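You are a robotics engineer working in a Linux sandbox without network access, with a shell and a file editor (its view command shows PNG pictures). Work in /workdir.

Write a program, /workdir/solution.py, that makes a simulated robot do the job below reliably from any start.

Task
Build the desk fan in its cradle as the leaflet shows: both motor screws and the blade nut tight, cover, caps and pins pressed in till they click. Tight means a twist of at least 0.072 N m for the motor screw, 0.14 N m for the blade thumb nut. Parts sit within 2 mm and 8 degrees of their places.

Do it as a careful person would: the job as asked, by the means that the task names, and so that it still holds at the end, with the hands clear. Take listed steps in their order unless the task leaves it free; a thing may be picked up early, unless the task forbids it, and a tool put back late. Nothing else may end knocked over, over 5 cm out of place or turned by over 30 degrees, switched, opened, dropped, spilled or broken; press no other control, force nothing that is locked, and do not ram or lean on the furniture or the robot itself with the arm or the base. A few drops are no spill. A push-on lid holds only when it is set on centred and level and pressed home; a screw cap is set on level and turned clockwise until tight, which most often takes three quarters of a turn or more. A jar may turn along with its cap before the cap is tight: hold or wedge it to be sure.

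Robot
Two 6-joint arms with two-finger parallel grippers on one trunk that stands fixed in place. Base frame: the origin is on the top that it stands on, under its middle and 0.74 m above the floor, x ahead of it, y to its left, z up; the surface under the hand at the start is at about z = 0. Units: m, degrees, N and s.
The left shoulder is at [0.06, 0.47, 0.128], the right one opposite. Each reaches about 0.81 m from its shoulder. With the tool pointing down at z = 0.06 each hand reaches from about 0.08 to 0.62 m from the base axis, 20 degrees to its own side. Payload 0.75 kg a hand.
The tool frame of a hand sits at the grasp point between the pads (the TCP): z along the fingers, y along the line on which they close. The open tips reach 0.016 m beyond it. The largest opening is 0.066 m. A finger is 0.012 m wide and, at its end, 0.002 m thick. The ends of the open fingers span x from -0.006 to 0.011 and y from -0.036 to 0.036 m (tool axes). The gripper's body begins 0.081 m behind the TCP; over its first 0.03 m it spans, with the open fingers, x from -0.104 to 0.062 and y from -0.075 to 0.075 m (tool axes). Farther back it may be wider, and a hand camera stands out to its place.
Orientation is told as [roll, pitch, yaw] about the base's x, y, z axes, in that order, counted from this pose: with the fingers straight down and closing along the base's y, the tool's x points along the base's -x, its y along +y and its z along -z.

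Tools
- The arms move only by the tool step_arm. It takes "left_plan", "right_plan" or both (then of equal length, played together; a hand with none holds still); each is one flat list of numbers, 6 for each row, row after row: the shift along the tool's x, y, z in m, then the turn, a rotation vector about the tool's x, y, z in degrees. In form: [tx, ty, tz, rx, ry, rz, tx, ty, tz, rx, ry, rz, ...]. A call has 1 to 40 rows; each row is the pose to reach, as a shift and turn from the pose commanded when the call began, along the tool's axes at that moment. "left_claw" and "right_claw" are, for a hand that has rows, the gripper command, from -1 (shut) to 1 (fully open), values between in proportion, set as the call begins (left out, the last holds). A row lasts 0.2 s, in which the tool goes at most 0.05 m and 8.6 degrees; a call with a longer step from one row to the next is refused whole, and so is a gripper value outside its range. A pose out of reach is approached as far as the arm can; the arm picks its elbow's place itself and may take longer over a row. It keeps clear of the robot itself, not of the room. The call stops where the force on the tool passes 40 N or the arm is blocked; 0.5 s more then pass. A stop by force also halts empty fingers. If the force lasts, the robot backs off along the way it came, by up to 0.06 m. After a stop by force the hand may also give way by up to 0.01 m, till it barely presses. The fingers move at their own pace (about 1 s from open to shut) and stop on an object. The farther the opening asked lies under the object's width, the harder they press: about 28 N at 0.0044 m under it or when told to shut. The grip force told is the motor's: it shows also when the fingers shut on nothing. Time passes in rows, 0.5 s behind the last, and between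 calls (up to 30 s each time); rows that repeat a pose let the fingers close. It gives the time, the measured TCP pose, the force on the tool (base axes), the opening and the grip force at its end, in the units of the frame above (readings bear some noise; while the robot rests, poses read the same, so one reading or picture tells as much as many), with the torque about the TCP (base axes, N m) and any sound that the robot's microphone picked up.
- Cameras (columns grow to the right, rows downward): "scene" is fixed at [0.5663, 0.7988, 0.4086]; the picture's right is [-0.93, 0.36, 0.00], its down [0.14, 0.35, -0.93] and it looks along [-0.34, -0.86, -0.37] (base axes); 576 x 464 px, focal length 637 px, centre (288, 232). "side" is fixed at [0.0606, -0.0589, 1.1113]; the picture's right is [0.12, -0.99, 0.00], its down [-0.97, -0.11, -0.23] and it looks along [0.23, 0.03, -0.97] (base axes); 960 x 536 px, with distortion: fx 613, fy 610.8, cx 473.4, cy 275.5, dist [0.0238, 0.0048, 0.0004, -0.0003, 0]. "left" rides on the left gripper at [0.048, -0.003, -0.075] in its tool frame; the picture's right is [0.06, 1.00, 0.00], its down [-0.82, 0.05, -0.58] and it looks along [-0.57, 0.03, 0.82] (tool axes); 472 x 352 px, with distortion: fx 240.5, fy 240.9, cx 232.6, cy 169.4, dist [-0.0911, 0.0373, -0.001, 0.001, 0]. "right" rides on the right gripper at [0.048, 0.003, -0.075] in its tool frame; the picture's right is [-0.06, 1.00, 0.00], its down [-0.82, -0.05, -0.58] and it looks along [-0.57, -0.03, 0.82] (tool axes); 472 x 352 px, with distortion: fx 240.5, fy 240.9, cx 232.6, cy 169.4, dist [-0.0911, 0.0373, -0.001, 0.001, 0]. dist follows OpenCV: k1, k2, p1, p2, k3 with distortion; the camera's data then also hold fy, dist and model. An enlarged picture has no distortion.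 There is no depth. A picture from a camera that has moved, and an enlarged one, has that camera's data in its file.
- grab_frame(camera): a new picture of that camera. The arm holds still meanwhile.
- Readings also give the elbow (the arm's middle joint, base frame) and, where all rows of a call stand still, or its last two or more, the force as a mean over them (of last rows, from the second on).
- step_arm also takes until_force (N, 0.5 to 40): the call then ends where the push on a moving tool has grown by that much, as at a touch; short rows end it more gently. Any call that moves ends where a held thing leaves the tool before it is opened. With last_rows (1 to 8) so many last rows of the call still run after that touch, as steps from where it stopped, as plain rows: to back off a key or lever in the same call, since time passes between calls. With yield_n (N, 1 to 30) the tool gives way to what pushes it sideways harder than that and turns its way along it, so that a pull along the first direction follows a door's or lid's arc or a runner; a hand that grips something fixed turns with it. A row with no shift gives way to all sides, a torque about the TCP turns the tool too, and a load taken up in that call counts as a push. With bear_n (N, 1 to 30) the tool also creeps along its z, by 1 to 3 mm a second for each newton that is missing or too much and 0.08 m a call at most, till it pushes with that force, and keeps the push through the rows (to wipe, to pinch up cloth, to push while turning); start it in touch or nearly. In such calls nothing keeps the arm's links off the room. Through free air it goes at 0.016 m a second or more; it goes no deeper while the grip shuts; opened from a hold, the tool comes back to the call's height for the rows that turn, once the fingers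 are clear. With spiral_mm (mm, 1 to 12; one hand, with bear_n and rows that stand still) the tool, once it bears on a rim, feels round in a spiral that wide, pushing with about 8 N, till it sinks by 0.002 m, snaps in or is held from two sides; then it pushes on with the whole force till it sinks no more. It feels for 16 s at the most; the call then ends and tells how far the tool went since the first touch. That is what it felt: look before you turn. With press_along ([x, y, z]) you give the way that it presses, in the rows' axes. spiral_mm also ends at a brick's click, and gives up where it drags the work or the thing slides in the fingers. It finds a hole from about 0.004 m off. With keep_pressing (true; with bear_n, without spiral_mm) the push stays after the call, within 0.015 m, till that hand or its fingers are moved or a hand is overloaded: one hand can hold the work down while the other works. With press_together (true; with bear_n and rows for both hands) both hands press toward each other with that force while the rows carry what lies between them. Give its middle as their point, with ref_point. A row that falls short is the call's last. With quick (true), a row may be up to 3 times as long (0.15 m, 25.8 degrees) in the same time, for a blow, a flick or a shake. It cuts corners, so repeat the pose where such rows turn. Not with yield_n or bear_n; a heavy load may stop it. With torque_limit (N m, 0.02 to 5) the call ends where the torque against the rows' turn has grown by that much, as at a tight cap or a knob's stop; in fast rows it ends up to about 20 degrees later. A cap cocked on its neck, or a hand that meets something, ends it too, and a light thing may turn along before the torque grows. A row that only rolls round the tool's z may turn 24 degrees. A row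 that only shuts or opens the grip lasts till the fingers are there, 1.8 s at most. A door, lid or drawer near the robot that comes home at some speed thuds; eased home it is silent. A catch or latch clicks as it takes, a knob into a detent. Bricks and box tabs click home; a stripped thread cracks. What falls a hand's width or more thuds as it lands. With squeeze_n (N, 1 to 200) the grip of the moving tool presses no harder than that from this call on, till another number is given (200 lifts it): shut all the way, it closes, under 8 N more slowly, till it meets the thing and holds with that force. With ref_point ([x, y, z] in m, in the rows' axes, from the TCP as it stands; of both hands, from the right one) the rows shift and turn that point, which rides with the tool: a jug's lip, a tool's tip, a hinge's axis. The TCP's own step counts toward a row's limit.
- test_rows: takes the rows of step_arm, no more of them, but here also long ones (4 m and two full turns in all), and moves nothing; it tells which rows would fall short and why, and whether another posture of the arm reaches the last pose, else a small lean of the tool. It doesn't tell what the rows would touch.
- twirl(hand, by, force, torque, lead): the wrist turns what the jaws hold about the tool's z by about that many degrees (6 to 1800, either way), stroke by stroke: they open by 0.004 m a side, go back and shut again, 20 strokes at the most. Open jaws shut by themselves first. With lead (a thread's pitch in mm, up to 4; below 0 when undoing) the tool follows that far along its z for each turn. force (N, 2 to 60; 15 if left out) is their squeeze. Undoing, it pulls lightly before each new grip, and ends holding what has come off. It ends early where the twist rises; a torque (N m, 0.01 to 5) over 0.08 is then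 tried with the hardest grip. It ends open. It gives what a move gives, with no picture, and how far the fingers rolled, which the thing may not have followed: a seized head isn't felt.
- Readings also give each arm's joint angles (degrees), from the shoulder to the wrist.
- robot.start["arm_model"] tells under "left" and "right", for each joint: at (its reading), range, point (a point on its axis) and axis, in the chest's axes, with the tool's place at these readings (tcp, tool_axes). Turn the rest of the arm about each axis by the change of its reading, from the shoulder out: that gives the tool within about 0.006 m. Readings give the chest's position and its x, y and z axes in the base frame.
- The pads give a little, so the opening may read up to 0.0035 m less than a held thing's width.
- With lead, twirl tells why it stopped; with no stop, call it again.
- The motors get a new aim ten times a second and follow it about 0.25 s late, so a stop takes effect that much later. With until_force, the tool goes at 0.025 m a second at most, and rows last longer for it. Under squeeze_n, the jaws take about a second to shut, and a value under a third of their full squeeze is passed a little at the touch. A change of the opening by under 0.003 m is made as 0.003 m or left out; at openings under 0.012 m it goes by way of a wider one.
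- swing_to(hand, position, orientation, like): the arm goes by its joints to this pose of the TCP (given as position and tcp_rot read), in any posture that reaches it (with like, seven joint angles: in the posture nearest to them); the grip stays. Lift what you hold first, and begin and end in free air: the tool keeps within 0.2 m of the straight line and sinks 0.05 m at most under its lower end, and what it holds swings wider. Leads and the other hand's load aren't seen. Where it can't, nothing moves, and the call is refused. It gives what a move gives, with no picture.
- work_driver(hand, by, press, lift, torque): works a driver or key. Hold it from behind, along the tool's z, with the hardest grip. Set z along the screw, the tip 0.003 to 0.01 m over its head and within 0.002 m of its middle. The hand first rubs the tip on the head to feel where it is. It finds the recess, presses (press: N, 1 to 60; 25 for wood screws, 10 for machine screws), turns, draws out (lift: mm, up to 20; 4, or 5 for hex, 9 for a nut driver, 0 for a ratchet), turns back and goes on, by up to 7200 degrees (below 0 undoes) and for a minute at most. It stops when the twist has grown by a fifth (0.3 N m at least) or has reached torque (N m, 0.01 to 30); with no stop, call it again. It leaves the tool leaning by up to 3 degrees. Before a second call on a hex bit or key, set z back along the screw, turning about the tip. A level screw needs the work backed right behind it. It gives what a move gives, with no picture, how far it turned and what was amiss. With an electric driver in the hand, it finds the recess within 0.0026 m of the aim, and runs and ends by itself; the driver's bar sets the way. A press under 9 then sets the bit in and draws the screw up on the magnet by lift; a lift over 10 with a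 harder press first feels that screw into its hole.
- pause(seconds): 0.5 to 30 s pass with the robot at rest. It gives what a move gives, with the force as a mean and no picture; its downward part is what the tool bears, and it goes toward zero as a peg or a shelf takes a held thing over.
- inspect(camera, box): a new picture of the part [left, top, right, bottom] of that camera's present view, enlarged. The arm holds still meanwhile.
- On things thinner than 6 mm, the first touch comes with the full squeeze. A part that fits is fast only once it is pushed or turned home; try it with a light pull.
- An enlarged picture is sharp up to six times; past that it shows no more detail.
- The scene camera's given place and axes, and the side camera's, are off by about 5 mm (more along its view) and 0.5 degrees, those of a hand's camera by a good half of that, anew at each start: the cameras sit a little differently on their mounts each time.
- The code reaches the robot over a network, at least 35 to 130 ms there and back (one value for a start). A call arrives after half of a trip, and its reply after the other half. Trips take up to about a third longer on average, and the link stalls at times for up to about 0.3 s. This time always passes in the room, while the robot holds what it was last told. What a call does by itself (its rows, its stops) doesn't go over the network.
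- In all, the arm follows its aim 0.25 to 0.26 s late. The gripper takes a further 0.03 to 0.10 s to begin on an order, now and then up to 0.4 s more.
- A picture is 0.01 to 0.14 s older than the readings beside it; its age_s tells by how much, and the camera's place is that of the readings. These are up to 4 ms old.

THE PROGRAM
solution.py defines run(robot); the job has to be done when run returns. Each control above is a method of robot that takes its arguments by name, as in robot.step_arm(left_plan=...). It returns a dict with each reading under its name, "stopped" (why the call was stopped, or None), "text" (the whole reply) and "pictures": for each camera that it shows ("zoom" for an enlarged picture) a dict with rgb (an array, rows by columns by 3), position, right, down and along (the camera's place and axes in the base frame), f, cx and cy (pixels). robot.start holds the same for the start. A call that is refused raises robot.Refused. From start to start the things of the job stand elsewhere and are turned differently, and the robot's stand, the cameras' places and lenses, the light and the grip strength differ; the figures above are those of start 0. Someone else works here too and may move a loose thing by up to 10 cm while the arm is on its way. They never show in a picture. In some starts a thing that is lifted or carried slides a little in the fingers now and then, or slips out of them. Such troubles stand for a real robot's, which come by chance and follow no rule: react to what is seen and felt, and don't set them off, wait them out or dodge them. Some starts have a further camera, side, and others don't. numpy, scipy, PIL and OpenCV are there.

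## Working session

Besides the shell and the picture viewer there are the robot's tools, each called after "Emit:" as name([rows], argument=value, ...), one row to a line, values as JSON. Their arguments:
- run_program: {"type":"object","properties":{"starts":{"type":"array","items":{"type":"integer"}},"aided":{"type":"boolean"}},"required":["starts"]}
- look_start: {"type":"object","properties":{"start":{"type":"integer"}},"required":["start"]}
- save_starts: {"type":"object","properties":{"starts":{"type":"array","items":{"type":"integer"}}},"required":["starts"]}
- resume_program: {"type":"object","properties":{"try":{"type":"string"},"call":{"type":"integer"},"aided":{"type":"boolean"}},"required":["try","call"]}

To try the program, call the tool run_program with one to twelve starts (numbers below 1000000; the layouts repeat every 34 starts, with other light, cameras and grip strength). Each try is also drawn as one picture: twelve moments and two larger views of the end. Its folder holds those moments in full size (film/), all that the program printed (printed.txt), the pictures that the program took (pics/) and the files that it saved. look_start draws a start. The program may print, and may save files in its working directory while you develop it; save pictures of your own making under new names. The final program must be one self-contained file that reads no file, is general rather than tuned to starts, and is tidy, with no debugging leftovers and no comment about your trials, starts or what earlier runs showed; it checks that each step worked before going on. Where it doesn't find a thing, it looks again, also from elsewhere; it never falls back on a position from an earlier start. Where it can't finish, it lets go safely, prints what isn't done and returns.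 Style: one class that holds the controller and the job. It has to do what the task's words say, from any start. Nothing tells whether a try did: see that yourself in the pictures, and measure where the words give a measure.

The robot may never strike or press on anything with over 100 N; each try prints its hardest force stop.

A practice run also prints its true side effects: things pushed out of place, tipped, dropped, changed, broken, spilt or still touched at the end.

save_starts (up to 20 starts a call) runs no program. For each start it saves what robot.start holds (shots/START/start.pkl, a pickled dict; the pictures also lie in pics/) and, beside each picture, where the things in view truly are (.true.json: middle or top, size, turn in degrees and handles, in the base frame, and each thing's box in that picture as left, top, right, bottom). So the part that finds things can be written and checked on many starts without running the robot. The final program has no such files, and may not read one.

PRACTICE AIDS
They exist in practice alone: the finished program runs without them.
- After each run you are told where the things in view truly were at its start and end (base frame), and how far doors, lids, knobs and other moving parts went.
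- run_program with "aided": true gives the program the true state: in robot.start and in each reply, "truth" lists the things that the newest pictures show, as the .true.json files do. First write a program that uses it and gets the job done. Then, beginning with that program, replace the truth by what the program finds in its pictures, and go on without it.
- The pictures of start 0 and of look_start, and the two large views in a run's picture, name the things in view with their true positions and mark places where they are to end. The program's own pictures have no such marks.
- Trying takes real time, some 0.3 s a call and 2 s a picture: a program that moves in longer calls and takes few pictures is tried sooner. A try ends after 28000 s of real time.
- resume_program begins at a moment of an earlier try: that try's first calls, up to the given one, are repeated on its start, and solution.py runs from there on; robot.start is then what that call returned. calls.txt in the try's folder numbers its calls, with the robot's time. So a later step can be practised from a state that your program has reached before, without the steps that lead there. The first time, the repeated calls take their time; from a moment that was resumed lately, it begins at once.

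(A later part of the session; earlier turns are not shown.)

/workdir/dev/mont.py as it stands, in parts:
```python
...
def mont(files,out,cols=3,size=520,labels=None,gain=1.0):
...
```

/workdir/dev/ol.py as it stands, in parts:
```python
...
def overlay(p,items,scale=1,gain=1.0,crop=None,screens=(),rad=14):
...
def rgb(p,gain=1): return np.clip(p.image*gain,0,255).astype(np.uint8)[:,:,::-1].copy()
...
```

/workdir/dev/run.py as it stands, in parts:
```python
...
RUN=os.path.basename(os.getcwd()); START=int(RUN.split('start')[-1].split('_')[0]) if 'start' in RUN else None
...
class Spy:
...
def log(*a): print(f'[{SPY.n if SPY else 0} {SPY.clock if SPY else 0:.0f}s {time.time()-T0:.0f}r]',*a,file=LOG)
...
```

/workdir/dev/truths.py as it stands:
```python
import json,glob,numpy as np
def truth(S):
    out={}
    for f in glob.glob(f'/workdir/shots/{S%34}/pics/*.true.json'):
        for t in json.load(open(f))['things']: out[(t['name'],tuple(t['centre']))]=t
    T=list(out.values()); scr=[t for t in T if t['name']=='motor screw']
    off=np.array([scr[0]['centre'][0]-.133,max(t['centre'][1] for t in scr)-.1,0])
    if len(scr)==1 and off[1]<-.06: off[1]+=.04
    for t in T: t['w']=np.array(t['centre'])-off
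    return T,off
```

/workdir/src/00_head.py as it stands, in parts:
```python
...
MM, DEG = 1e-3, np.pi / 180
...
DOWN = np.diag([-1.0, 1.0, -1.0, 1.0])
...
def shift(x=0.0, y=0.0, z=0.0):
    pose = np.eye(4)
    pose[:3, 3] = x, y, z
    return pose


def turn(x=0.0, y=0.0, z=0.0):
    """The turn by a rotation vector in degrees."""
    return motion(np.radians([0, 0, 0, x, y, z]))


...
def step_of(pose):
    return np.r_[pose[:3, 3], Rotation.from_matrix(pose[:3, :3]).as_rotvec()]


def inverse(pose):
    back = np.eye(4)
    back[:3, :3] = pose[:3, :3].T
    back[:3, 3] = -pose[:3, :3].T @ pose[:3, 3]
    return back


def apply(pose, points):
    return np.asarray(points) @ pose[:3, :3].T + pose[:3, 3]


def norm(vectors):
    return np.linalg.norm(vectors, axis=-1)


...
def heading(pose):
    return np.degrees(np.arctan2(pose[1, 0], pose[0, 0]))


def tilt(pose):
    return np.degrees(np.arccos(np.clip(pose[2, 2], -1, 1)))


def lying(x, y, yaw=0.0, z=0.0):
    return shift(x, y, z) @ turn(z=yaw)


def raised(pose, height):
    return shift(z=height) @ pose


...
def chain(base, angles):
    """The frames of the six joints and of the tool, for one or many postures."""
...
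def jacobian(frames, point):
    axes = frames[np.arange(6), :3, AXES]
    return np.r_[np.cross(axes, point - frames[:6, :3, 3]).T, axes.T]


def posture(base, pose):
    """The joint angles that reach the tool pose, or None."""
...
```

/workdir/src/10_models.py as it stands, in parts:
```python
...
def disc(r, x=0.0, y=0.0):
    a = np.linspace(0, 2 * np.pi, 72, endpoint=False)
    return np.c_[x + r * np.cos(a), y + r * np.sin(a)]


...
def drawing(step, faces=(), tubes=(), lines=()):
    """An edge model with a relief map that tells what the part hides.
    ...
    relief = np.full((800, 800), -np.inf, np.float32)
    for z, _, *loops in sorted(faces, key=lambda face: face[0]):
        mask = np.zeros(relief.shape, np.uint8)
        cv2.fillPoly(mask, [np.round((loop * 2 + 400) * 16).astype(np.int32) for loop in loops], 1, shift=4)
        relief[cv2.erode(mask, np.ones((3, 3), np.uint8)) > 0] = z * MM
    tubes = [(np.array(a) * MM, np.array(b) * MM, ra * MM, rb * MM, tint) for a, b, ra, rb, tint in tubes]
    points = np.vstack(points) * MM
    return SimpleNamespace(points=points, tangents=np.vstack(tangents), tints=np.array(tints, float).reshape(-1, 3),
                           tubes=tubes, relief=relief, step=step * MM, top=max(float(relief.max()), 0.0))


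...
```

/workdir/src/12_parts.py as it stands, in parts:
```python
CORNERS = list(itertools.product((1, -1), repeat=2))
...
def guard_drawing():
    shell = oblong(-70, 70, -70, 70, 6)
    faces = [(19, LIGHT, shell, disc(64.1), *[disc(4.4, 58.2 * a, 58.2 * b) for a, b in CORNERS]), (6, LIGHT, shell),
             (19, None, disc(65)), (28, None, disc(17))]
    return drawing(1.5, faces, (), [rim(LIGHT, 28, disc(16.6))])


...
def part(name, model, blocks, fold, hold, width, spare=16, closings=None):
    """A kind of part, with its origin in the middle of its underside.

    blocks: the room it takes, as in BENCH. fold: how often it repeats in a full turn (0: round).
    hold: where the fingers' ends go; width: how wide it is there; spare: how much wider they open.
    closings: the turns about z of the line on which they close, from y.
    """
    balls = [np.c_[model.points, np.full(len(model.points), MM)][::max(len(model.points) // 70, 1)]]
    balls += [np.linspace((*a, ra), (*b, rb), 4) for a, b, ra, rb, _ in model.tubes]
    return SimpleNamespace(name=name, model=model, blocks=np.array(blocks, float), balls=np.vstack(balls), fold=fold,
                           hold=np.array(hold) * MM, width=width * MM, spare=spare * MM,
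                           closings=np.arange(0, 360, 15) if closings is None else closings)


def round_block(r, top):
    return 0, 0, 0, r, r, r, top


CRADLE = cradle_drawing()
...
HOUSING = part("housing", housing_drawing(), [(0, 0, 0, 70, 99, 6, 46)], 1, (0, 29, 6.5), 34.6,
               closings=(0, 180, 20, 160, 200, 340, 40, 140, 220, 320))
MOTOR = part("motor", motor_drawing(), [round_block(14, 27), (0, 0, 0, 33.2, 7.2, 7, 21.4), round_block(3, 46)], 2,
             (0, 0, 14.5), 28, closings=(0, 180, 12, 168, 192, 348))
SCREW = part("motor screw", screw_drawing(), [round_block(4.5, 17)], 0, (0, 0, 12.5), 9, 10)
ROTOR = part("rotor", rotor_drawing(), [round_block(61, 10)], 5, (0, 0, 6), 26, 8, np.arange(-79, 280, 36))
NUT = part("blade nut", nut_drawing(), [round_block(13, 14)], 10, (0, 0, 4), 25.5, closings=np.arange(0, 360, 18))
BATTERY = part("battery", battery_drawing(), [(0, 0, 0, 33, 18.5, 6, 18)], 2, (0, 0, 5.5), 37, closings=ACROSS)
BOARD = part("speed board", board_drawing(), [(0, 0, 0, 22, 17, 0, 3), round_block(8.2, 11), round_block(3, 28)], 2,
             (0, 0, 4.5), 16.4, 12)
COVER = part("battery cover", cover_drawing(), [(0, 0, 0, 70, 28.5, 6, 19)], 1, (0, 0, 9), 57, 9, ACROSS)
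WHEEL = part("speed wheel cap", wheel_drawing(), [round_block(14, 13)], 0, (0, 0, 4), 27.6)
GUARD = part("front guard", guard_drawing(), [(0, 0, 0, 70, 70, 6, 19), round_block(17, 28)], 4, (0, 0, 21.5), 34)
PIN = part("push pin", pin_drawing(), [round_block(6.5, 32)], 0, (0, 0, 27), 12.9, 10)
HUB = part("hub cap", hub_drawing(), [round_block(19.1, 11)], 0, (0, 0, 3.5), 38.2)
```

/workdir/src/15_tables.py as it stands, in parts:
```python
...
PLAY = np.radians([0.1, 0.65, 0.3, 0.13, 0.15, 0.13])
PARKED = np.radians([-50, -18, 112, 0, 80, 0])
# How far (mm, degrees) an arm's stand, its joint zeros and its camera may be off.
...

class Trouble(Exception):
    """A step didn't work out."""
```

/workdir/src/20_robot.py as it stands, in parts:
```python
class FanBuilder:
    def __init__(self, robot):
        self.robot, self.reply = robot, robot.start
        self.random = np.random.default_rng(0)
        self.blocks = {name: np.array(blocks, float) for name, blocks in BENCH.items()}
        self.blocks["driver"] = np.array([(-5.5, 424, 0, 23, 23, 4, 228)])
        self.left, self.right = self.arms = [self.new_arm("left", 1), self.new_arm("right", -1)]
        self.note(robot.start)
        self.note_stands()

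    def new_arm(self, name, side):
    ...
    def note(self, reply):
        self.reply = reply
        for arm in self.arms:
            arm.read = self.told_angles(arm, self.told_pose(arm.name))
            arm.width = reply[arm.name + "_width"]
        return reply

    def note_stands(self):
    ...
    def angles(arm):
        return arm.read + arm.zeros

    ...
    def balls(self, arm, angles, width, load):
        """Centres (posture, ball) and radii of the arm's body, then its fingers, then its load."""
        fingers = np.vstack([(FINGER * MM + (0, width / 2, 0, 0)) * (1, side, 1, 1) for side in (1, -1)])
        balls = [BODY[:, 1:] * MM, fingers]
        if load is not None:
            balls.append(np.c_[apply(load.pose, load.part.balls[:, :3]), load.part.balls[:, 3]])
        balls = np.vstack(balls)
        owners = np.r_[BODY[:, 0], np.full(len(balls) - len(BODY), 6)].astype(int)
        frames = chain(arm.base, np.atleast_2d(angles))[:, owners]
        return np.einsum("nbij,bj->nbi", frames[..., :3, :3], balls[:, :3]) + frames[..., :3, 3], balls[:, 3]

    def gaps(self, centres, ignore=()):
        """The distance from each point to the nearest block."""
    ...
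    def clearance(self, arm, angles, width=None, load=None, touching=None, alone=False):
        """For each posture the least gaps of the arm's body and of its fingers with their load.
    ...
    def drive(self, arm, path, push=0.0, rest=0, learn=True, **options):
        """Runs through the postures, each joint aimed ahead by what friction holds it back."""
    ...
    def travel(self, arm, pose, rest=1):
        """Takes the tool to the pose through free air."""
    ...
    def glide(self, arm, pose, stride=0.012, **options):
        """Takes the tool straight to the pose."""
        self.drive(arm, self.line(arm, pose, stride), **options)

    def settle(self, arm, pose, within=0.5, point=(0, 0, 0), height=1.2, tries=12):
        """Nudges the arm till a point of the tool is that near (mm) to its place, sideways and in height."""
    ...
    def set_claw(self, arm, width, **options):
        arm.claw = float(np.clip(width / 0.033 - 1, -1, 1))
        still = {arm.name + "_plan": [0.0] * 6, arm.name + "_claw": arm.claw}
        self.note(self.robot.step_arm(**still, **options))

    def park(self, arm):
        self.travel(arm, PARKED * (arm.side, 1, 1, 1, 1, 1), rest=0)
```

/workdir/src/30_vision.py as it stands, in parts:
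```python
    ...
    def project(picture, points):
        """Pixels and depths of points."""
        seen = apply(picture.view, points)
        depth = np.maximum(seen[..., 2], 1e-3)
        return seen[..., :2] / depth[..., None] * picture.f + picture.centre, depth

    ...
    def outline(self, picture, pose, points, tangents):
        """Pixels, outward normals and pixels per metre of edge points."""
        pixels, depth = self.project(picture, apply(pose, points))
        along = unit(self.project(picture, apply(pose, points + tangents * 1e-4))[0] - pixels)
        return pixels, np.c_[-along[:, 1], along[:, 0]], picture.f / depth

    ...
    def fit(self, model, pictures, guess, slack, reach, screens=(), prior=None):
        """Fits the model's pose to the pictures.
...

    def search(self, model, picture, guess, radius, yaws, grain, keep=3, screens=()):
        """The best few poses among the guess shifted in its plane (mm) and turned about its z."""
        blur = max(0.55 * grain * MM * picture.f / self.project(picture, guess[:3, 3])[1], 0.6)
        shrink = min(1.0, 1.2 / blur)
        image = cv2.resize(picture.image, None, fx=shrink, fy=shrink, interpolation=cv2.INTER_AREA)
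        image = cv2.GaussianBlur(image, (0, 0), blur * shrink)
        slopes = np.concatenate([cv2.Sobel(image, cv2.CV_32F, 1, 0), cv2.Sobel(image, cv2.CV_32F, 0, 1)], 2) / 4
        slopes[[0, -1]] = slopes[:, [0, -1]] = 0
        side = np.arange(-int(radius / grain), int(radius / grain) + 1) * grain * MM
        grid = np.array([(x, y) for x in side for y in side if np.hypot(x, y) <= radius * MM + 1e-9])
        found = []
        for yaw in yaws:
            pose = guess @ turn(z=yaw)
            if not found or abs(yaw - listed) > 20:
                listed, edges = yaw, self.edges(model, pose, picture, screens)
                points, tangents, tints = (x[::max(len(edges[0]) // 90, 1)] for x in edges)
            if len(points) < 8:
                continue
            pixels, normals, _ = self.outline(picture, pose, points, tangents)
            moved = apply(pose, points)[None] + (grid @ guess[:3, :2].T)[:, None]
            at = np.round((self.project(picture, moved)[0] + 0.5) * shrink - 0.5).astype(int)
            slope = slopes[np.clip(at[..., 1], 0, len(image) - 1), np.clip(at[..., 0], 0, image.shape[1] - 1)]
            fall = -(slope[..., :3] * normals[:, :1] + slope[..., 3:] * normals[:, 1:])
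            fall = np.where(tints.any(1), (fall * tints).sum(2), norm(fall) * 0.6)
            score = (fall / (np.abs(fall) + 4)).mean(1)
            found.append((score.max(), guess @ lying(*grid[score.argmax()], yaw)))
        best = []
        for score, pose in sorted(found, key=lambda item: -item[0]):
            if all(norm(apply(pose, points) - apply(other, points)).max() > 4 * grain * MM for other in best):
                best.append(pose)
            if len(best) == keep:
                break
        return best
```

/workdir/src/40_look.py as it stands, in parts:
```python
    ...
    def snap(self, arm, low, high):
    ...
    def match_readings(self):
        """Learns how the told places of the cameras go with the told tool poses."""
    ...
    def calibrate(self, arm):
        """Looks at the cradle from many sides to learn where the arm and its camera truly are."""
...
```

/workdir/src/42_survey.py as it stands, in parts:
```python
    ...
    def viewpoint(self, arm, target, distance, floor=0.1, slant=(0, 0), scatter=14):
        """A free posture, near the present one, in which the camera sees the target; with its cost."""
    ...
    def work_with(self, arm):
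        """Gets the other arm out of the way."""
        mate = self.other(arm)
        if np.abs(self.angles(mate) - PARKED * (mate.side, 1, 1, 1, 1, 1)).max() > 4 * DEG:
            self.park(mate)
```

View /workdir/v/a.png

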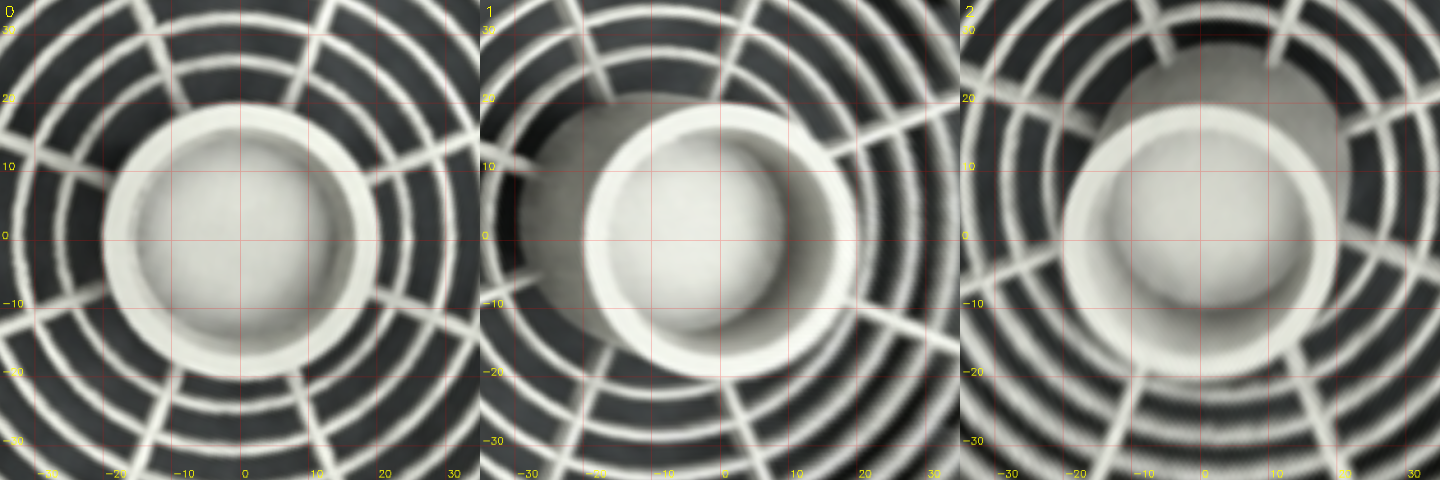

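```bash
cd /workdir && python3 - <<'E'
s=open('src/12_parts.py').read()
s=s.replace('''    faces = [(19, LIGHT, shell, disc(64.1), *[disc(4.4, 58.2 * a, 58.2 * b) for a, b in CORNERS]), (6, LIGHT, shell),
             (19, None, disc(65)), (28, None, disc(17))]
    return drawing(1.5, faces, (), [rim(LIGHT, 28, disc(16.6))])''','''    return drawing(1.5, [(19, LIGHT, shell, disc(64.1), *[disc(4.4, 58.2 * a, 58.2 * b) for a, b in CORNERS]),
                         (6, LIGHT, shell), (19, None, disc(65)), (28.2, LIGHT, disc(20.1), disc(16.5))])''')
s=s.replace("round_block(17, 28)], 4, (0, 0, 21.5), 34)","round_block(20, 28)], 4, (0, 0, 21.5), 40)").replace("0, (0, 0, 3.5), 38.2)","0, (0, 0, 4), 38.2)")
open('src/12_parts.py','w').write(s)
s=open('src/15_tables.py').read()
s=s.replace('''PARKED =''','''STIFFNESS = np.array([80, 265, 227, 10, 37, 10])
FINGER_ENDS = np.array([3, 0, 16]) * MM
PARKED =''')
s=s.replace('''class Trouble(Exception):
    """A step didn't work out."""
''','''class Trouble(Exception):
    """A step didn't work out."""


class Moved(Trouble):
    """A part doesn't lie where the plan took it to be."""
''')
open('src/15_tables.py','w').write(s)
s=open('src/20_robot.py').read()
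s=s.replace('''        self.note(robot.start)
        self.note_stands()
''','''        self.things = []
        self.note(robot.start)
        self.note_stands()
''')
open('src/20_robot.py','w').write(s)
E
cat > src/50_things.py <<'E'

    # ---------------------------------------------------------------- things

    def add_thing(self, part, pose):
        thing = SimpleNamespace(part=part, name=f"{part.name} {len(self.things)}", fitted=False)
        self.things.append(thing)
        self.note_thing(thing, pose)
        return thing

    def note_thing(self, thing, pose):
        """Records where a thing stands, and the room that it takes."""
        thing.pose = pose
        if tilt(pose) < 8:
            x, y, z = pose[:3, 3] / MM
            self.blocks[thing.name] = thing.part.blocks + (x, y, heading(pose), 0, 0, 0, z)
        else:
            (x, y, z), r = apply(pose, thing.part.balls[:, :3]).T / MM, thing.part.balls[:, 3] / MM
            self.blocks[thing.name] = np.c_[x, y, 0 * r, r, r, r, z + r]

    def the(self, part):
        return next(thing for thing in self.things if thing.part is part)

    def screens(self, arm, thing):
        """The other things that may hide some of the thing from the arm's camera."""
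        screens = []
        for other in self.things:
            if arm.load is not None and other is arm.load.thing:
                if other is not thing:
                    screens.append((other.part.model, self.tool(arm) @ arm.load.pose))
            elif other is not thing and other.name in self.blocks:
                apart = norm(other.pose[:2, 3] - thing.pose[:2, 3])
                if apart < other.part.radius + thing.part.radius + 0.03:
                    screens.append((other.part.model, other.pose))
        return screens

    def close_up(self, arm, part, pose, margin):
        return self.picture(arm, apply(pose, part.balls[:, :3]), margin + part.balls[:, 3].max() / MM)

    @staticmethod
    def slack(part, aside, up, lean, spin):
        return aside, aside, up, lean, lean, spin if part.fold else 0.01

    def locate(self, arm, thing, radius):
        """Fits a standing thing in a new picture; it is sought that far (mm) from where it was."""
        part, screens = thing.part, self.screens(arm, thing)
        picture = self.close_up(arm, part, thing.pose, radius + 3)
        guesses = [thing.pose]
        if radius > 3:
            guesses += self.search(part.model, picture, thing.pose, radius, (-4, 0, 4) if part.fold else (0,), 1, 2, screens)
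        slack = self.slack(part, 8, 1.5, 0.4, 8)
        best = max((self.fit(part.model, [picture], guess, slack, 2, screens) for guess in guesses), key=lambda fit: fit.count)
        if best.share > 0.55 and best.count > 25:
            self.note_thing(thing, best.pose)
            return True
        return False

    def check_load(self, arm, radius=2.5):
        """Fits the held thing in a new picture, and returns its pose."""
        load, part = arm.load, arm.load.part
        if not part.width - 5 * MM < arm.width < part.width + 3.5 * MM:
            raise Trouble(f"the {part.name} isn't held well")
        picture = self.close_up(arm, part, self.tool(arm) @ load.pose, radius + 3)
        guess = picture.tool @ load.pose
        hold = apply(guess, part.hold)
        closing = picture.tool[:3, 1]
        guesses = [shift(*hold) @ turn(*closing * lean) @ shift(*-hold) @ guess for lean in (0, 5, -5)]
        slack = self.slack(part, 2, 1.5, 3, 3)
        best = max((self.fit(part.model, [picture], start, slack, radius, prior=guess) for start in guesses), key=lambda fit: fit.count)
        if best.share < 0.45:
            raise Trouble(f"the {part.name} isn't seen in the fingers")
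        load.pose = inverse(picture.tool) @ best.pose
        return best.pose
E
cat > src/55_handle.py <<'E'

    # -------------------------------------------------------------- grasping

    @staticmethod
    def grasps(thing):
        """The ways to hold a thing: (cost, the tool's pose in the thing's frame)."""
        part = thing.part
        for closing, lean in itertools.product(part.closings, (0, 10, -10, 20, -20, 30, -30)):
            ends = shift(*part.hold) @ turn(z=closing) @ shift(z=3 * MM * abs(np.sin(lean * DEG)))
            yield (lean / 12) ** 2, ends @ turn(y=lean) @ DOWN @ shift(*-FINGER_ENDS)

    def ease(self, arm, poses, width, touching):
        """How awkward it is for the arm to take the tool poses; infinite where it can't."""
        postures = [posture(arm.base, pose) for pose in poses]
        if any(angles is None for angles in postures):
            return np.inf
        body, fingers = (gaps.min() / MM for gaps in self.clearance(arm, postures, width, None, touching, True))
        if body < 8 or fingers < -0.5:
            return np.inf
        margins = np.minimum(postures - LOWEST, HIGHEST - postures).min(0) / DEG
        return (np.maximum(1 - margins / (10, 10, 22, 20, 22, 20), 0) ** 2).sum() * 6 \
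            + max(1 - body / 30, 0) ** 2 * 3 + max(1 - fingers / 5, 0) ** 2 * 6

    def plan(self, thing, seats, touching=(), arms=None):
        """The best way to take the thing to one of the seats: (cost, arm, grasp, seat)."""
        part, picks = thing.part, []
        for arm, (cost, grasp) in itertools.product(arms or self.arms, self.grasps(thing)):
            tool = thing.pose @ grasp
            poses = [tool, tool @ shift(z=-0.05), raised(tool, 0.025)]
            picks.append((cost + self.ease(arm, poses, part.width + part.spare, [thing.name]), arm, grasp))
        best = (np.inf, None, None, None)
        for cost, arm, grasp in sorted(picks, key=lambda pick: pick[0])[:60]:
            for seat in seats if cost < best[0] - 0.1 else ():
                poses = [seat @ grasp, raised(seat @ grasp, 0.045)]
                total = cost + self.ease(arm, poses, part.width + 6 * MM, [thing.name, *touching])
                if total < best[0]:
                    best = (total, arm, grasp, seat)
        return best

    def pick(self, arm, thing, grasp):
        """Takes the thing up, steered by the camera."""
        part, planned = thing.part, thing.pose
        self.work_with(arm)
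        self.set_claw(arm, part.width + part.spare)
        depth = max(part.blocks[:, 6].max() * MM - part.hold[2], 0)
        self.travel(arm, thing.pose @ grasp @ shift(z=-depth - 0.035), rest=2)
        if not self.locate(arm, thing, 10):
            raise Moved(f"the {part.name} isn't where it was")
        self.glide(arm, thing.pose @ grasp @ shift(z=-0.018), rest=2)
        if not self.locate(arm, thing, 2):
            raise Moved(f"the {part.name} isn't where it was")
        self.settle(arm, thing.pose @ grasp @ shift(z=-0.011), 0.9, FINGER_ENDS, 2)
        self.glide(arm, thing.pose @ grasp, 0.004, rest=2)
        self.settle(arm, thing.pose @ grasp, 0.9, FINGER_ENDS, 0.7, 4)
        self.set_claw(arm, 0)
        pose = inverse(self.tool(arm)) @ thing.pose
        pose[1, 3] -= apply(pose, part.hold)[1]
        arm.load = SimpleNamespace(thing=thing, part=part, pose=pose)
        del self.blocks[thing.name]
        self.glide(arm, raised(self.tool(arm), 0.022), 0.006, rest=1)
        self.check_load(arm)

    # ------------------------------------------------------------- inserting

    def pushing(self, arm, point, force):
        """The joint offsets that make the arm push at a point with that force."""
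        return jacobian(chain(arm.base, self.angles(arm)), point)[:3].T @ force / STIFFNESS

    def relax(self, arm):
        """Aims the arm at where it is, so that it pushes no more."""
        self.drive(arm, [self.angles(arm)], push=arm.lag[arm.way, range(6)] - arm.lag.mean(0), rest=1, learn=False)

    def let_go(self, arm, gap=8):
        load = arm.load
        self.relax(arm)
        self.note_thing(load.thing, self.tool(arm) @ load.pose)
        self.set_claw(arm, load.part.width + gap * MM)
        arm.load = None
        self.glide(arm, self.tool(arm) @ shift(z=-0.03), 0.006, rest=1)

    def insert(self, arm, guide, place, entry):
        """Lowers the held thing to its place in the guide's frame; returns how far (mm) it stays above.

        entry: how far (mm) above its place it first meets something.
        """
        load = arm.load

        def goal(height):
            return raised(guide.pose @ place, height * MM) @ inverse(load.pose)

        self.travel(arm, goal(entry + 22), rest=2)
        for height in (entry + 8, entry + 2):
            self.check_load(arm)
            if guide.part is not None:
                self.locate(arm, guide, 2)
            self.glide(arm, goal(height), 0.006, rest=2)
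        self.settle(arm, goal(entry + 2), 0.45, load.pose[:3, 3], 1.0)
        push = self.pushing(arm, (guide.pose @ place)[:3, 3], (0, 0, -3))
        self.glide(arm, goal(0), 0.003, rest=3, push=push, learn=False)
        return step_of(inverse(guide.pose @ place) @ self.tool(arm) @ load.pose) / UNITS
E
python3 - <<'E'
s=open('/workdir/src/12_parts.py').read()
s=s.replace('''    return SimpleNamespace(name=name, model=model, blocks=np.array(blocks, float), balls=np.vstack(balls), fold=fold,
''','''    balls = np.vstack(balls)
    return SimpleNamespace(name=name, model=model, blocks=np.array(blocks, float), balls=balls, fold=fold,
                           radius=(norm(balls[:, :2]) + balls[:, 3]).max(),
''')
open('/workdir/src/12_parts.py','w').write(s)
E
cat >> dev/run.py <<'E'
# ---- parts survive pickling by name; pictures and fits are recorded
PARTS={v.name:v for v in list(globals().values()) if isinstance(v,SimpleNamespace) and hasattr(v,'closings')}
MODELS={**{n:p.model for n,p in PARTS.items()},'cradle':CRADLE}
class Pk(pickle.Pickler):
    def persistent_id(s,o):
        if isinstance(o,SimpleNamespace):
            if hasattr(o,'closings'): return ('p',o.name)
            if hasattr(o,'relief'): return ('m',next(n for n,m in MODELS.items() if m is o))
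class Un(pickle.Unpickler):
    def persistent_load(s,k): return PARTS[k[1]] if k[0]=='p' else MODELS[k[1]]
def dump(o,f):
    with open(f,'wb') as h: Pk(h).dump(o)
def load(f): return Un(open(f,'rb')).load()
def checkpoint(b,name):
    b.note(b.robot.pause(seconds=.5))
    dump((SPY.n,{k:v for k,v in b.__dict__.items() if k!='robot'}),f'/workdir/ck/{START}_{name}.pkl'); log('CHECKPOINT',name,SPY.n); print('ck',name,RUN,SPY.n)
def begin(robot,name=None):
    global SPY
    SPY=Spy(robot); record()
    if name is None: return FanBuilder(SPY)
    b=FanBuilder.__new__(FanBuilder); SPY.n,d=load(f'/workdir/ck/{START}_{name}.pkl'); b.__dict__.update(d); b.robot=SPY; b.note(robot.start); return b
def P6(X): return step_of(X)/UNITS
def mname(m): return next((n for n,x in MODELS.items() if x is m),'?')
RECENT=[]
def flush(keep=0):
    while len(RECENT)>keep:
        p=RECENT.pop(0); q=SimpleNamespace(**p.__dict__); q.image=cv2.imencode('.jpg',np.clip(p.image+.5,0,255).astype(np.uint8),[1,97,cv2.IMWRITE_JPEG_SAMPLING_FACTOR,cv2.IMWRITE_JPEG_SAMPLING_FACTOR_444])[1]; q.slopes=None
        dump(q,f'p/{p.n:04d}.pkl')
def record():
    os.makedirs('p',exist_ok=True); snap,fit=FanBuilder.snap,FanBuilder.fit
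    def snap2(s,*a,**k):
        p=snap(s,*a,**k); p.n=SPY.n; p.fits={}; RECENT.append(p); flush(30); return p
    def fit2(s,model,pictures,guess,slack,reach,screens=(),prior=None,**k):
        r=fit(s,model,pictures,guess,slack,reach,screens,prior,**k); n=mname(model)
        for p in pictures:
            if hasattr(p,'fits') and (n not in p.fits or r.count>p.fits[n][0].count): p.fits[n]=(r,list(screens),guess)
        return r
    FanBuilder.snap,FanBuilder.fit=snap2,fit2
def trace(name,show):
    f=getattr(FanBuilder,name)
    def g(s,*a,**k):
        r=f(s,*a,**k); log(name,*show(s,r,*a,**k)); return r
    setattr(FanBuilder,name,g)
def lastfit(part):
    r=RECENT[-1].fits.get(part.name); return (f'share {r[0].share:.2f} n {r[0].count:.0f} moved',P6(inverse(r[2])@r[0].pose)) if r else ('nofit',)
def guarded(fn):
    def run(robot):
        try: fn(robot)
        except Exception:
            t=traceback.format_exc(); log(t); print('\n'.join(l for l in t.split('\n') if not set(l)<=set(' ^~'))[-700:])
        flush()
    return run
def things_from_truth(b):
    from truths import truth
    K=dict(housing=HOUSING,eared=MOTOR,screw=SCREW,rotor=ROTOR,nut=NUT,pack=BATTERY,board=BOARD,cover=COVER,wheel=WHEEL,guard=GUARD,pin=PIN,hub=HUB); b.things=[]
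    for t in truth(START)[0]:
        P=next((p for k,p in K.items() if k in t['name']),None)
        if P is PIN: b.add_thing(P,lying(*t['w'][:2],t['yaw'],t['w'][2])@turn(y=80)@shift(z=-.016))
        elif P: b.add_thing(P,lying(*t['w'][:2],t['yaw'],.021*(P is SCREW)))
E
cat >> dev/ol.py <<'E'
def ck(name):
    b=FanBuilder.__new__(FanBuilder); b.__dict__.update(load(f'/workdir/ck/{name}.pkl')[1]); return b
def rundir(r=None): return sorted(glob.glob(f'/workdir/runs/{r or ""}*'))[-1]
def pic(n,r=None):
    p=load(f'{rundir(r)}/p/{int(n):04d}.pkl'); p.image=cv2.imdecode(p.image,1).astype(np.float32); return p
def shown(p,gain=1.2,raw=False):
    im=rgb(p,gain)
    if not raw:
        for n,(r,sc,g) in p.fits.items():
            o=overlay(p,[(MODELS[n],r.pose)],gain=gain,screens=sc,rad=28); m=(o!=rgb(p,gain)).any(2); im[m]=o[m]
    return im
E
cat > dev/see.py <<'E'
"""see.py RUN cols size n1 n2 a-b ... : montage of recorded pictures with their fits (suffix r: raw)"""
from ol import *
r=sys.argv[1] if sys.argv[1]!='.' else None; N=sorted(int(f[:-4]) for f in os.listdir(rundir(r)+'/p')); ims=[];L=[]
for a in sys.argv[4:]:
    raw=a.endswith('r'); a=a.rstrip('r'); lo,hi=map(int,a.split('-')) if '-' in a else (int(a),)*2
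    for n in N:
        if lo<=n<=hi: p=pic(n,r); ims.append(shown(p,raw=raw)); L.append(f'{n} '+' '.join(f'{k} {v[0].share:.2f}' for k,v in p.fits.items()))
mont(ims,'/workdir/v/a.png',int(sys.argv[2]),int(sys.argv[3]),L)
E
python3 - <<'E'
import sys; sys.path.insert(0,'/workdir/dev')
from truths import truth
for S in (3,4,5,9,11,13,14):
    T,off=truth(S); print(S,off.round(3),len(T),[(tuple((t['w']*1000).round().astype(int).tolist()),t['tilt']) for t in T if 'pin' in t['name']])
E
```

```text
3 [ 0.267 -0.045  0.   ] 16 [((107, -194, 5), 80), ((76, -124, 5), 80), ((24, 61, 13), 80), ((198, -313, 5), 80)]
4 [0.317 0.005 0.   ] 16 [((70, -184, 5), 80), ((-4, -65, 13), 80), ((-104, -167, 5), 80), ((149, 210, 5), 80)]
5 [ 0.317 -0.045  0.   ] 16 [((-45, 5, 13), 80), ((1, -217, 5), 80), ((136, -233, 5), 80), ((10, -250, 5), 80)]
9 [ 0.317 -0.045  0.   ] 16 [((102, -5, 5), 80), ((-117, 35, 5), 80), ((33, 31, 13), 80), ((263, -265, 5), 80)]
11 [0.267 0.005 0.   ] 16 [((183, 344, 5), 80), ((-91, -73, 5), 80), ((28, 61, 13), 80), ((90, 3, 5), 80)]
13 [ 0.317 -0.045  0.   ] 16 [((-29, -23, 13), 80), ((-89, 79, 5), 80), ((-3, 71, 13), 80), ((-92, -34, 5), 80)]
14 [ 0.317 -0.045  0.   ] 16 [((185, -237, 5), 80), ((111, 7, 5), 80), ((5, -59, 13), 80), ((34, 51, 13), 80)]
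```

```bash
cd /workdir && python3 - <<'E'
s=open('src/30_vision.py').read()
i=s.index('    def search(')
s=s[:i]+'''    def search(self, model, picture, guess, radius, yaws, grain, keep=3, screens=()):
        """The best few poses among the guess shifted (mm) and turned on the level."""
        pivot = shift(*apply(guess, model.middle))
        blur = max(0.55 * grain * MM * picture.f / self.project(picture, pivot[:3, 3])[1], 0.6)
        shrink = min(1.0, 1.2 / blur)
        image = cv2.resize(picture.image, None, fx=shrink, fy=shrink, interpolation=cv2.INTER_AREA)
        image = cv2.GaussianBlur(image, (0, 0), blur * shrink)
        slopes = np.concatenate([cv2.Sobel(image, cv2.CV_32F, 1, 0), cv2.Sobel(image, cv2.CV_32F, 0, 1)], 2) / 4
        slopes[[0, -1]] = slopes[:, [0, -1]] = 0
        side = np.arange(-int(radius / grain), int(radius / grain) + 1) * grain * MM
        grid = np.array([(x, y, 0) for x in side for y in side if np.hypot(x, y) <= radius * MM + 1e-9])
        found, listed = [], np.inf
        for yaw in yaws:
            pose = pivot @ turn(z=yaw) @ inverse(pivot) @ guess
            if abs(yaw - listed) > 20:
                listed, edges = yaw, self.edges(model, pose, picture, screens)
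                points, tangents, tints = (x[::max(len(edges[0]) // 90, 1)] for x in edges)
            if len(points) < 8:
                continue
            pixels, normals, _ = self.outline(picture, pose, points, tangents)
            at = np.round((self.project(picture, apply(pose, points) + grid[:, None])[0] + 0.5) * shrink - 0.5).astype(int)
            slope = slopes[np.clip(at[..., 1], 0, len(image) - 1), np.clip(at[..., 0], 0, image.shape[1] - 1)]
            fall = -(slope[..., :3] * normals[:, :1] + slope[..., 3:] * normals[:, 1:])
            fall = np.where(tints.any(1), (fall * tints).sum(2), norm(fall) * 0.6)
            score = (fall / (np.abs(fall) + 4)).mean(1)
            found.append((score.max(), shift(*grid[score.argmax()]) @ pose, points))
        best = []
        for _, pose, points in sorted(found, key=lambda item: -item[0]):
            if all(norm(apply(pose, points) - apply(other, points)).max() > 4 * grain * MM for other in best):
                best.append(pose)
            if len(best) == keep:
                break
        return best
'''
open('src/30_vision.py','w').write(s)
s=open('src/10_models.py').read()
s=s.replace('''                           tubes=tubes, relief=relief, step=step * MM, top=max(float(relief.max()), 0.0))''','''                           tubes=tubes, relief=relief, step=step * MM, top=max(float(relief.max()), 0.0),
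                           middle=np.array([0, 0, (points[:, 2].min() + points[:, 2].max()) / 2]))''')
open('src/10_models.py','w').write(s)
s=open('src/00_head.py').read()
s=s.replace('''def raised(pose, height):''','''def belly_down(pose):
    """The pose spun about its z till its x points as far up as it can."""
    return pose @ turn(z=np.degrees(np.arctan2(pose[2, 1], pose[2, 0])))


def raised(pose, height):''')
open('src/00_head.py','w').write(s)

s=open('src/50_things.py').read()
s=s.replace('''        else:
            (x, y, z), r =''','''        else:
            thing.pose = pose if thing.part.fold else belly_down(pose)
            (x, y, z), r =''')
s=s.replace('''        slack = self.slack(part, 8, 1.5, 0.4, 8)
''','''        slack = self.slack(part, 8, 1.5, 0.4, 8) if tilt(thing.pose) < 30 else (0.7, 8, 8, 10, 2, 0.01)
''')
s=s.replace('''    def check_load(''','''    def examine(self, thing):
        """Finds out from two sides how a pin lies."""
        middle = apply(thing.pose, PIN.model.middle)
        arm = min(self.arms, key=lambda arm: norm(arm.base[:2, 3] - middle[:2]))
        self.work_with(arm)
        pictures = []
        for slant in ((12, 22), (12, -22)):
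            _, goal = self.viewpoint(arm, middle, 0.15, 0.06, slant, 7)
            if goal is not None:
                self.travel(arm, goal, rest=3)
                pictures.append(self.picture(arm, [middle], 28))
        screens = self.screens(arm, thing)
        guesses = [guess for picture in pictures
                   for guess in self.search(PIN.model, picture, thing.pose, 10, range(0, 360, 8), 1, 2, screens)]
        fits = [self.fit(PIN.model, pictures, guess, (5, 5, 5, 12, 12, 0.01), 3, screens) for guess in guesses]
        best = max(fits, key=lambda fit: fit.count, default=None)
        if best is None or best.share < 0.55:
            raise Moved("a push pin isn't where it was")
        self.note_thing(thing, best.pose)

    def check_load(''')
open('src/50_things.py','w').write(s)

s=open('src/55_handle.py').read()
a=s.index('    @staticmethod\n    def grasps'); b=s.index('    def ease(')
s=s[:a]+'''    @staticmethod
    def grasps(thing):
        """The ways to hold a thing, as the tool's poses in the thing's frame."""
        part = thing.part
        if part is PIN:
            for lean, closing in itertools.product(range(-50, 51, 10), ACROSS):
                aslant = shift(*part.hold) @ turn(y=tilt(thing.pose) + lean) @ shift(-lean / 20 * MM, 0, -4.5 * MM)
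                yield aslant @ turn(z=closing) @ DOWN @ shift(*-FINGER_ENDS)
            return
        for closing, lean in itertools.product(part.closings, (0, 10, -10, 20, -20, 30, -30)):
            ends = shift(*part.hold) @ turn(z=closing) @ shift(z=3 * MM * abs(np.sin(lean * DEG)))
            yield ends @ turn(y=lean) @ DOWN @ shift(*-FINGER_ENDS)

'''+s[b:]
s=s.replace('''max(1 - fingers / 5, 0) ** 2 * 6''','''max(1 - fingers / 5, 0) ** 2 * 6 + ((180 - tilt(poses[0])) / 17) ** 2''')
s=s.replace('''for arm, (cost, grasp) in itertools''','''for arm, grasp in itertools''').replace("picks.append((cost + self.ease(","picks.append((self.ease(")
s+='''
    def free_seats(self, thing, near):
        """Poses in which the thing could lie on the bare bench, the nearest to a point first."""
        part = thing.part
        grid = np.array([(x, y, 0) for x in np.arange(-0.2, 0.21, 0.02) for y in np.arange(-0.34, 0.35, 0.02)])
        free = grid[self.gaps(grid, [thing.name]) > part.radius + (0.04 if part is PIN else 0.018)]
        lie = shift(z=4.1 * MM) @ turn(y=-80) @ shift(z=-0.016) if part is PIN else shift()
        for spot in free[np.argsort(norm(free[:, :2] - near))][::3][:12]:
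            yield [shift(*spot) @ turn(z=yaw) @ lie for yaw in range(0, 360, 30)]

    def set_aside(self, thing, near):
        for seats in self.free_seats(thing, near):
            cost, arm, grasp, seat = self.plan(thing, seats)
            if arm is not None:
                self.pick(arm, thing, grasp)
                self.insert(arm, BENCH_TOP, seat, 3)
                self.let_go(arm)
                return
        raise Trouble(f"no place to put the {thing.part.name}")
'''
open('src/55_handle.py','w').write(s)
s=open('src/15_tables.py').read()
s=s.replace('''SPOTS =''','''BENCH_TOP = SimpleNamespace(part=None, pose=shift())
SPOTS =''')
open('src/15_tables.py','w').write(s)
E
cat >> dev/run.py <<'E'
def traces():
    trace('locate',lambda s,r,arm,t,*a,**k:(t.name,r,*lastfit(t.part)))
    trace('check_load',lambda s,r,arm,*a,**k:(arm.load.part.name,'w',arm.width,*lastfit(arm.load.part)))
    trace('settle',lambda s,r,*a,**k:(f'{r:.2f}',))
    trace('examine',lambda s,r,t:(t.name,t.pose[:3,3]/MM,f'tilt {tilt(t.pose):.0f}',*lastfit(PIN)[:1]))
    trace('insert',lambda s,r,*a,**k:(r,))
    trace('plan',lambda s,r,t,*a,**k:(t.name,f'{r[0]:.1f}',r[1] and (r[1].name,round(180-tilt(t.pose@r[2])),round(180-tilt(r[3]@r[2])))))
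E
cat > solution.py <<'E'
import sys; sys.path.insert(0,'/workdir/dev')
from run import *
@guarded
def run(robot):
    b=begin(robot); traces()
    b.park(b.right); b.match_readings(); b.calibrate(b.left); b.park(b.left); b.calibrate(b.right)
    things_from_truth(b)
    checkpoint(b,'cal')
    for t in b.things:
        if t.part is PIN and abs(t.pose[0,3])<.1 and abs(t.pose[1,3])<.13:
            b.examine(t); b.set_aside(t,(-.13,-.1))
    checkpoint(b,'clear')
E
```

```text
(no output)
```

Emit:
run_program(starts=[5])

```text
start 5: the program ran to its end; ended at 229 s after 102 calls; force stops 0; side effects: none; picture: runs/014_start5/film.png
truly, at the start (base frame, m): desk fan housing middle [0.185, 0.204, 0.024], turned 61.0 degrees; eared motor middle [0.203, -0.015, 0.023], turned 95.0 degrees; fan rotor middle [0.533, -0.358, 0.005], turned 110.0 degrees; battery pack middle [0.549, 0.274, 0.009], turned 50.0 degrees; speed board middle [0.397, -0.226, 0.014], turned -54.0 degrees; front guard middle [0.136, -0.197, 0.014], turned -141.0 degrees; motor screw middle [0.45, 0.055, 0.03], turned 0.0 degrees; motor screw middle [0.45, 0.015, 0.03], turned 0.0 degrees; push pin middle [0.272, -0.04, 0.013], turned -72.0 degrees; push pin middle [0.318, -0.262, 0.005], turned -94.0 degrees; push pin middle [0.453, -0.278, 0.005], turned 177.0 degrees; push pin middle [0.327, -0.295, 0.005], turned -84.0 degrees; blade thumb nut middle [0.446, 0.133, 0.007], turned 83.0 degrees; battery cover middle [0.208, -0.532, 0.01], turned -120.0 degrees; speed wheel cap middle [0.359, -0.491, 0.007], turned -148.0 degrees; hub cap middle [0.348, -0.405, 0.005], turned -113.0 degrees
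truly, at the end (base frame, m): desk fan housing middle [0.185, 0.204, 0.024], turned 61.0 degrees; eared motor middle [0.203, -0.015, 0.023], turned 95.0 degrees; fan rotor middle [0.533, -0.358, 0.005], turned 110.0 degrees; battery pack middle [0.549, 0.274, 0.009], turned 50.0 degrees; speed board middle [0.397, -0.226, 0.014], turned -54.0 degrees; front guard middle [0.136, -0.197, 0.014], turned -141.0 degrees; motor screw middle [0.45, 0.055, 0.03], turned 0.0 degrees; motor screw middle [0.45, 0.015, 0.03], turned 0.0 degrees; push pin middle [0.137, -0.046, 0.005], turned -89.0 degrees; push pin middle [0.318, -0.262, 0.005], turned -94.0 degrees; push pin middle [0.453, -0.278, 0.005], turned 177.0 degrees; push pin middle [0.327, -0.295, 0.005], turned -84.0 degrees; blade thumb nut middle [0.446, 0.133, 0.007], turned 83.0 degrees; battery cover middle [0.208, -0.532, 0.01], turned -120.0 degrees; speed wheel cap middle [0.359, -0.491, 0.007], turned -148.0 degrees; hub cap middle [0.348, -0.405, 0.005], turned -113.0 degrees
ck cal 014_start5 77
ck clear 014_start5 102
```

```bash
cd /workdir && cat $(ls -d runs/* | tail -1)/log.txt
```

```text
[77 195s 68r] CHECKPOINT cal 77
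[81 201s 71r] examine push pin 8 [-30.09  10.07  10.55] tilt 81 share 0.90 n 271 moved
[81 201s 72r] plan push pin 8 1.9 ('right', 0, 1)
[84 209s 74r] locate push pin 8 True share 0.96 n 138 moved [ 0.46 -0.46 -0.14  0.05 -0.17 -0.  ]
[86 211s 75r] locate push pin 8 True share 0.90 n 130 moved [ 0.05  0.27  0.07 -0.03  0.06  0.  ]
[88 213s 75r] settle 0.42
[89 214s 75r] settle 0.85
[92 217s 77r] check_load push pin w 0.0114 share 0.98 n 97 moved [ 0.24 -0.04  0.24 -0.43 -0.16  0.  ]
[94 220s 78r] check_load push pin w 0.0114 share 0.93 n 91 moved [-3.23 -0.13 -0.23 -0.19  5.49  0.04]
[96 221s 79r] check_load push pin w 0.0114 share 0.90 n 89 moved [-2.36 -0.02  0.06  0.01  4.88  0.05]
[97 223s 79r] settle 0.26
[98 224s 80r] insert [ 0.03 -1.02 -0.15 -0.26 -0.13 -0.06]
[102 229s 81r] CHECKPOINT clear 102
```

```bash
cd /workdir/dev && python3 see.py . 4 420 79-102
```

```text
(no output)
```

View /workdir/v/a.png

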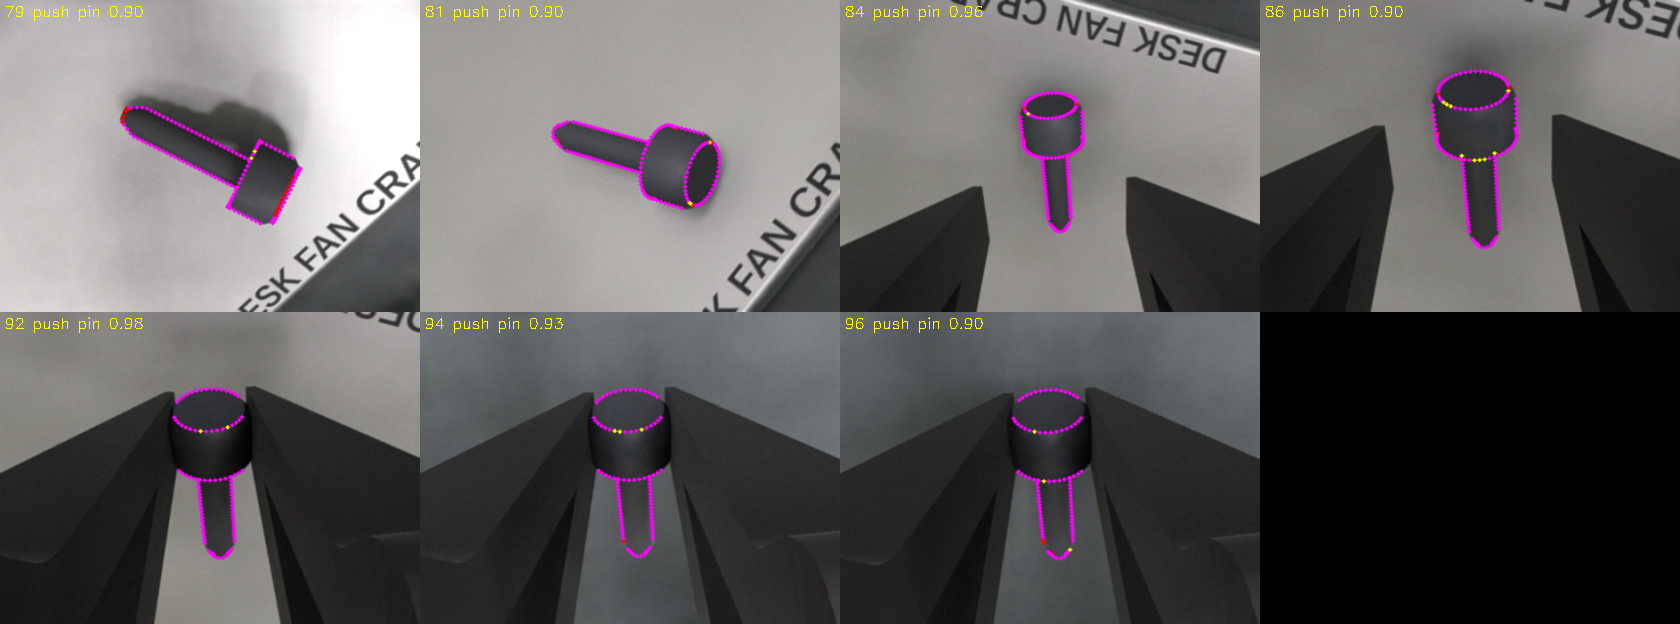

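```bash
cd /workdir && sed -i 's/p.fits\[n\]=(r,list(screens),guess)/p.fits[n]=(r,list(screens),guess if prior is None else prior)/' dev/run.py && cat > src/60_job.py <<'E'

    # ------------------------------------------------------------------- job

    def mount(self, thing, guide, place, entry):
        """Takes a thing to its place on the guide, by way of the bench's middle if no one arm can."""
        fold = thing.part.fold
        places = [place @ turn(z=yaw) for yaw in np.arange(0, 360, 360 / (fold if fold in range(1, 6) else 24))]
        touching = [each.name for each in self.things if each.fitted] + ["plate", "brackets"]
        cost, arm, grasp, seat = self.plan(thing, [guide.pose @ place for place in places], touching)
        if arm is None:
            self.set_aside(thing, (-0.13, 0.02))
            cost, arm, grasp, seat = self.plan(thing, [guide.pose @ place for place in places], touching)
        place = inverse(guide.pose) @ seat
        self.pick(arm, thing, grasp)
        self.insert(arm, guide, place, entry)
        return arm
E
cat > solution.py <<'E'
import sys; sys.path.insert(0,'/workdir/dev')
from run import *
@guarded
def run(robot):
    b=begin(robot,'clear'); traces()
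    H,M=b.the(HOUSING),b.the(MOTOR)
    arm=b.mount(H,BENCH_TOP,shift(z=.008),16.2); b.let_go(arm); H.fitted=True
    b.locate(arm,H,3); log(P6(H.pose))
    checkpoint(b,'housing')
    arm=b.mount(M,H,shift(0,.029,.003),12.1); b.let_go(arm); M.fitted=True
    b.locate(arm,H,3); b.locate(arm,M,3); log(P6(inverse(H.pose)@M.pose))
    checkpoint(b,'motor')
E
cat > dev/lg <<'E'
#!/bin/bash
cat $(ls -d /workdir/runs/* | tail -1)/log.txt | grep -v '^ *[~^]*$' | tail -${1:-80}
E
chmod +x dev/lg
```

```text
(no output)
```

Emit:
resume_program(try="014_start5", call=102)

```text
start 5: the program ran to its end; ended at 293 s after 50 calls; force stops 0; side effects: none; picture: runs/015_start5/film.png
truly, at the start (base frame, m): desk fan housing middle [0.185, 0.204, 0.024], turned 61.0 degrees; eared motor middle [0.203, -0.015, 0.023], turned 95.0 degrees; fan rotor middle [0.533, -0.358, 0.005], turned 110.0 degrees; battery pack middle [0.549, 0.274, 0.009], turned 50.0 degrees; speed board middle [0.397, -0.226, 0.014], turned -54.0 degrees; front guard middle [0.136, -0.197, 0.014], turned -141.0 degrees; motor screw middle [0.45, 0.055, 0.03], turned 0.0 degrees; motor screw middle [0.45, 0.015, 0.03], turned 0.0 degrees; push pin middle [0.272, -0.04, 0.013], turned -72.0 degrees; push pin middle [0.318, -0.262, 0.005], turned -94.0 degrees; push pin middle [0.453, -0.278, 0.005], turned 177.0 degrees; push pin middle [0.327, -0.295, 0.005], turned -84.0 degrees; blade thumb nut middle [0.446, 0.133, 0.007], turned 83.0 degrees; battery cover middle [0.208, -0.532, 0.01], turned -120.0 degrees; speed wheel cap middle [0.359, -0.491, 0.007], turned -148.0 degrees; hub cap middle [0.348, -0.405, 0.005], turned -113.0 degrees
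truly, at the end (base frame, m): desk fan housing middle [0.316, -0.044, 0.032], turned 0.0 degrees; eared motor middle [0.316, -0.015, 0.034], turned -1.0 degrees; fan rotor middle [0.533, -0.358, 0.005], turned 110.0 degrees; battery pack middle [0.549, 0.274, 0.009], turned 50.0 degrees; speed board middle [0.397, -0.226, 0.014], turned -54.0 degrees; front guard middle [0.136, -0.197, 0.014], turned -141.0 degrees; motor screw middle [0.45, 0.055, 0.03], turned 0.0 degrees; motor screw middle [0.45, 0.015, 0.03], turned 0.0 degrees; push pin middle [0.137, -0.046, 0.005], turned -89.0 degrees; push pin middle [0.318, -0.262, 0.005], turned -94.0 degrees; push pin middle [0.453, -0.278, 0.005], turned 177.0 degrees; push pin middle [0.327, -0.295, 0.005], turned -84.0 degrees; blade thumb nut middle [0.446, 0.133, 0.007], turned 83.0 degrees; battery cover middle [0.208, -0.532, 0.01], turned -120.0 degrees; speed wheel cap middle [0.359, -0.491, 0.007], turned -148.0 degrees; hub cap middle [0.348, -0.405, 0.005], turned -113.0 degrees
ck housing 015_start5 127
ck motor 015_start5 152
```

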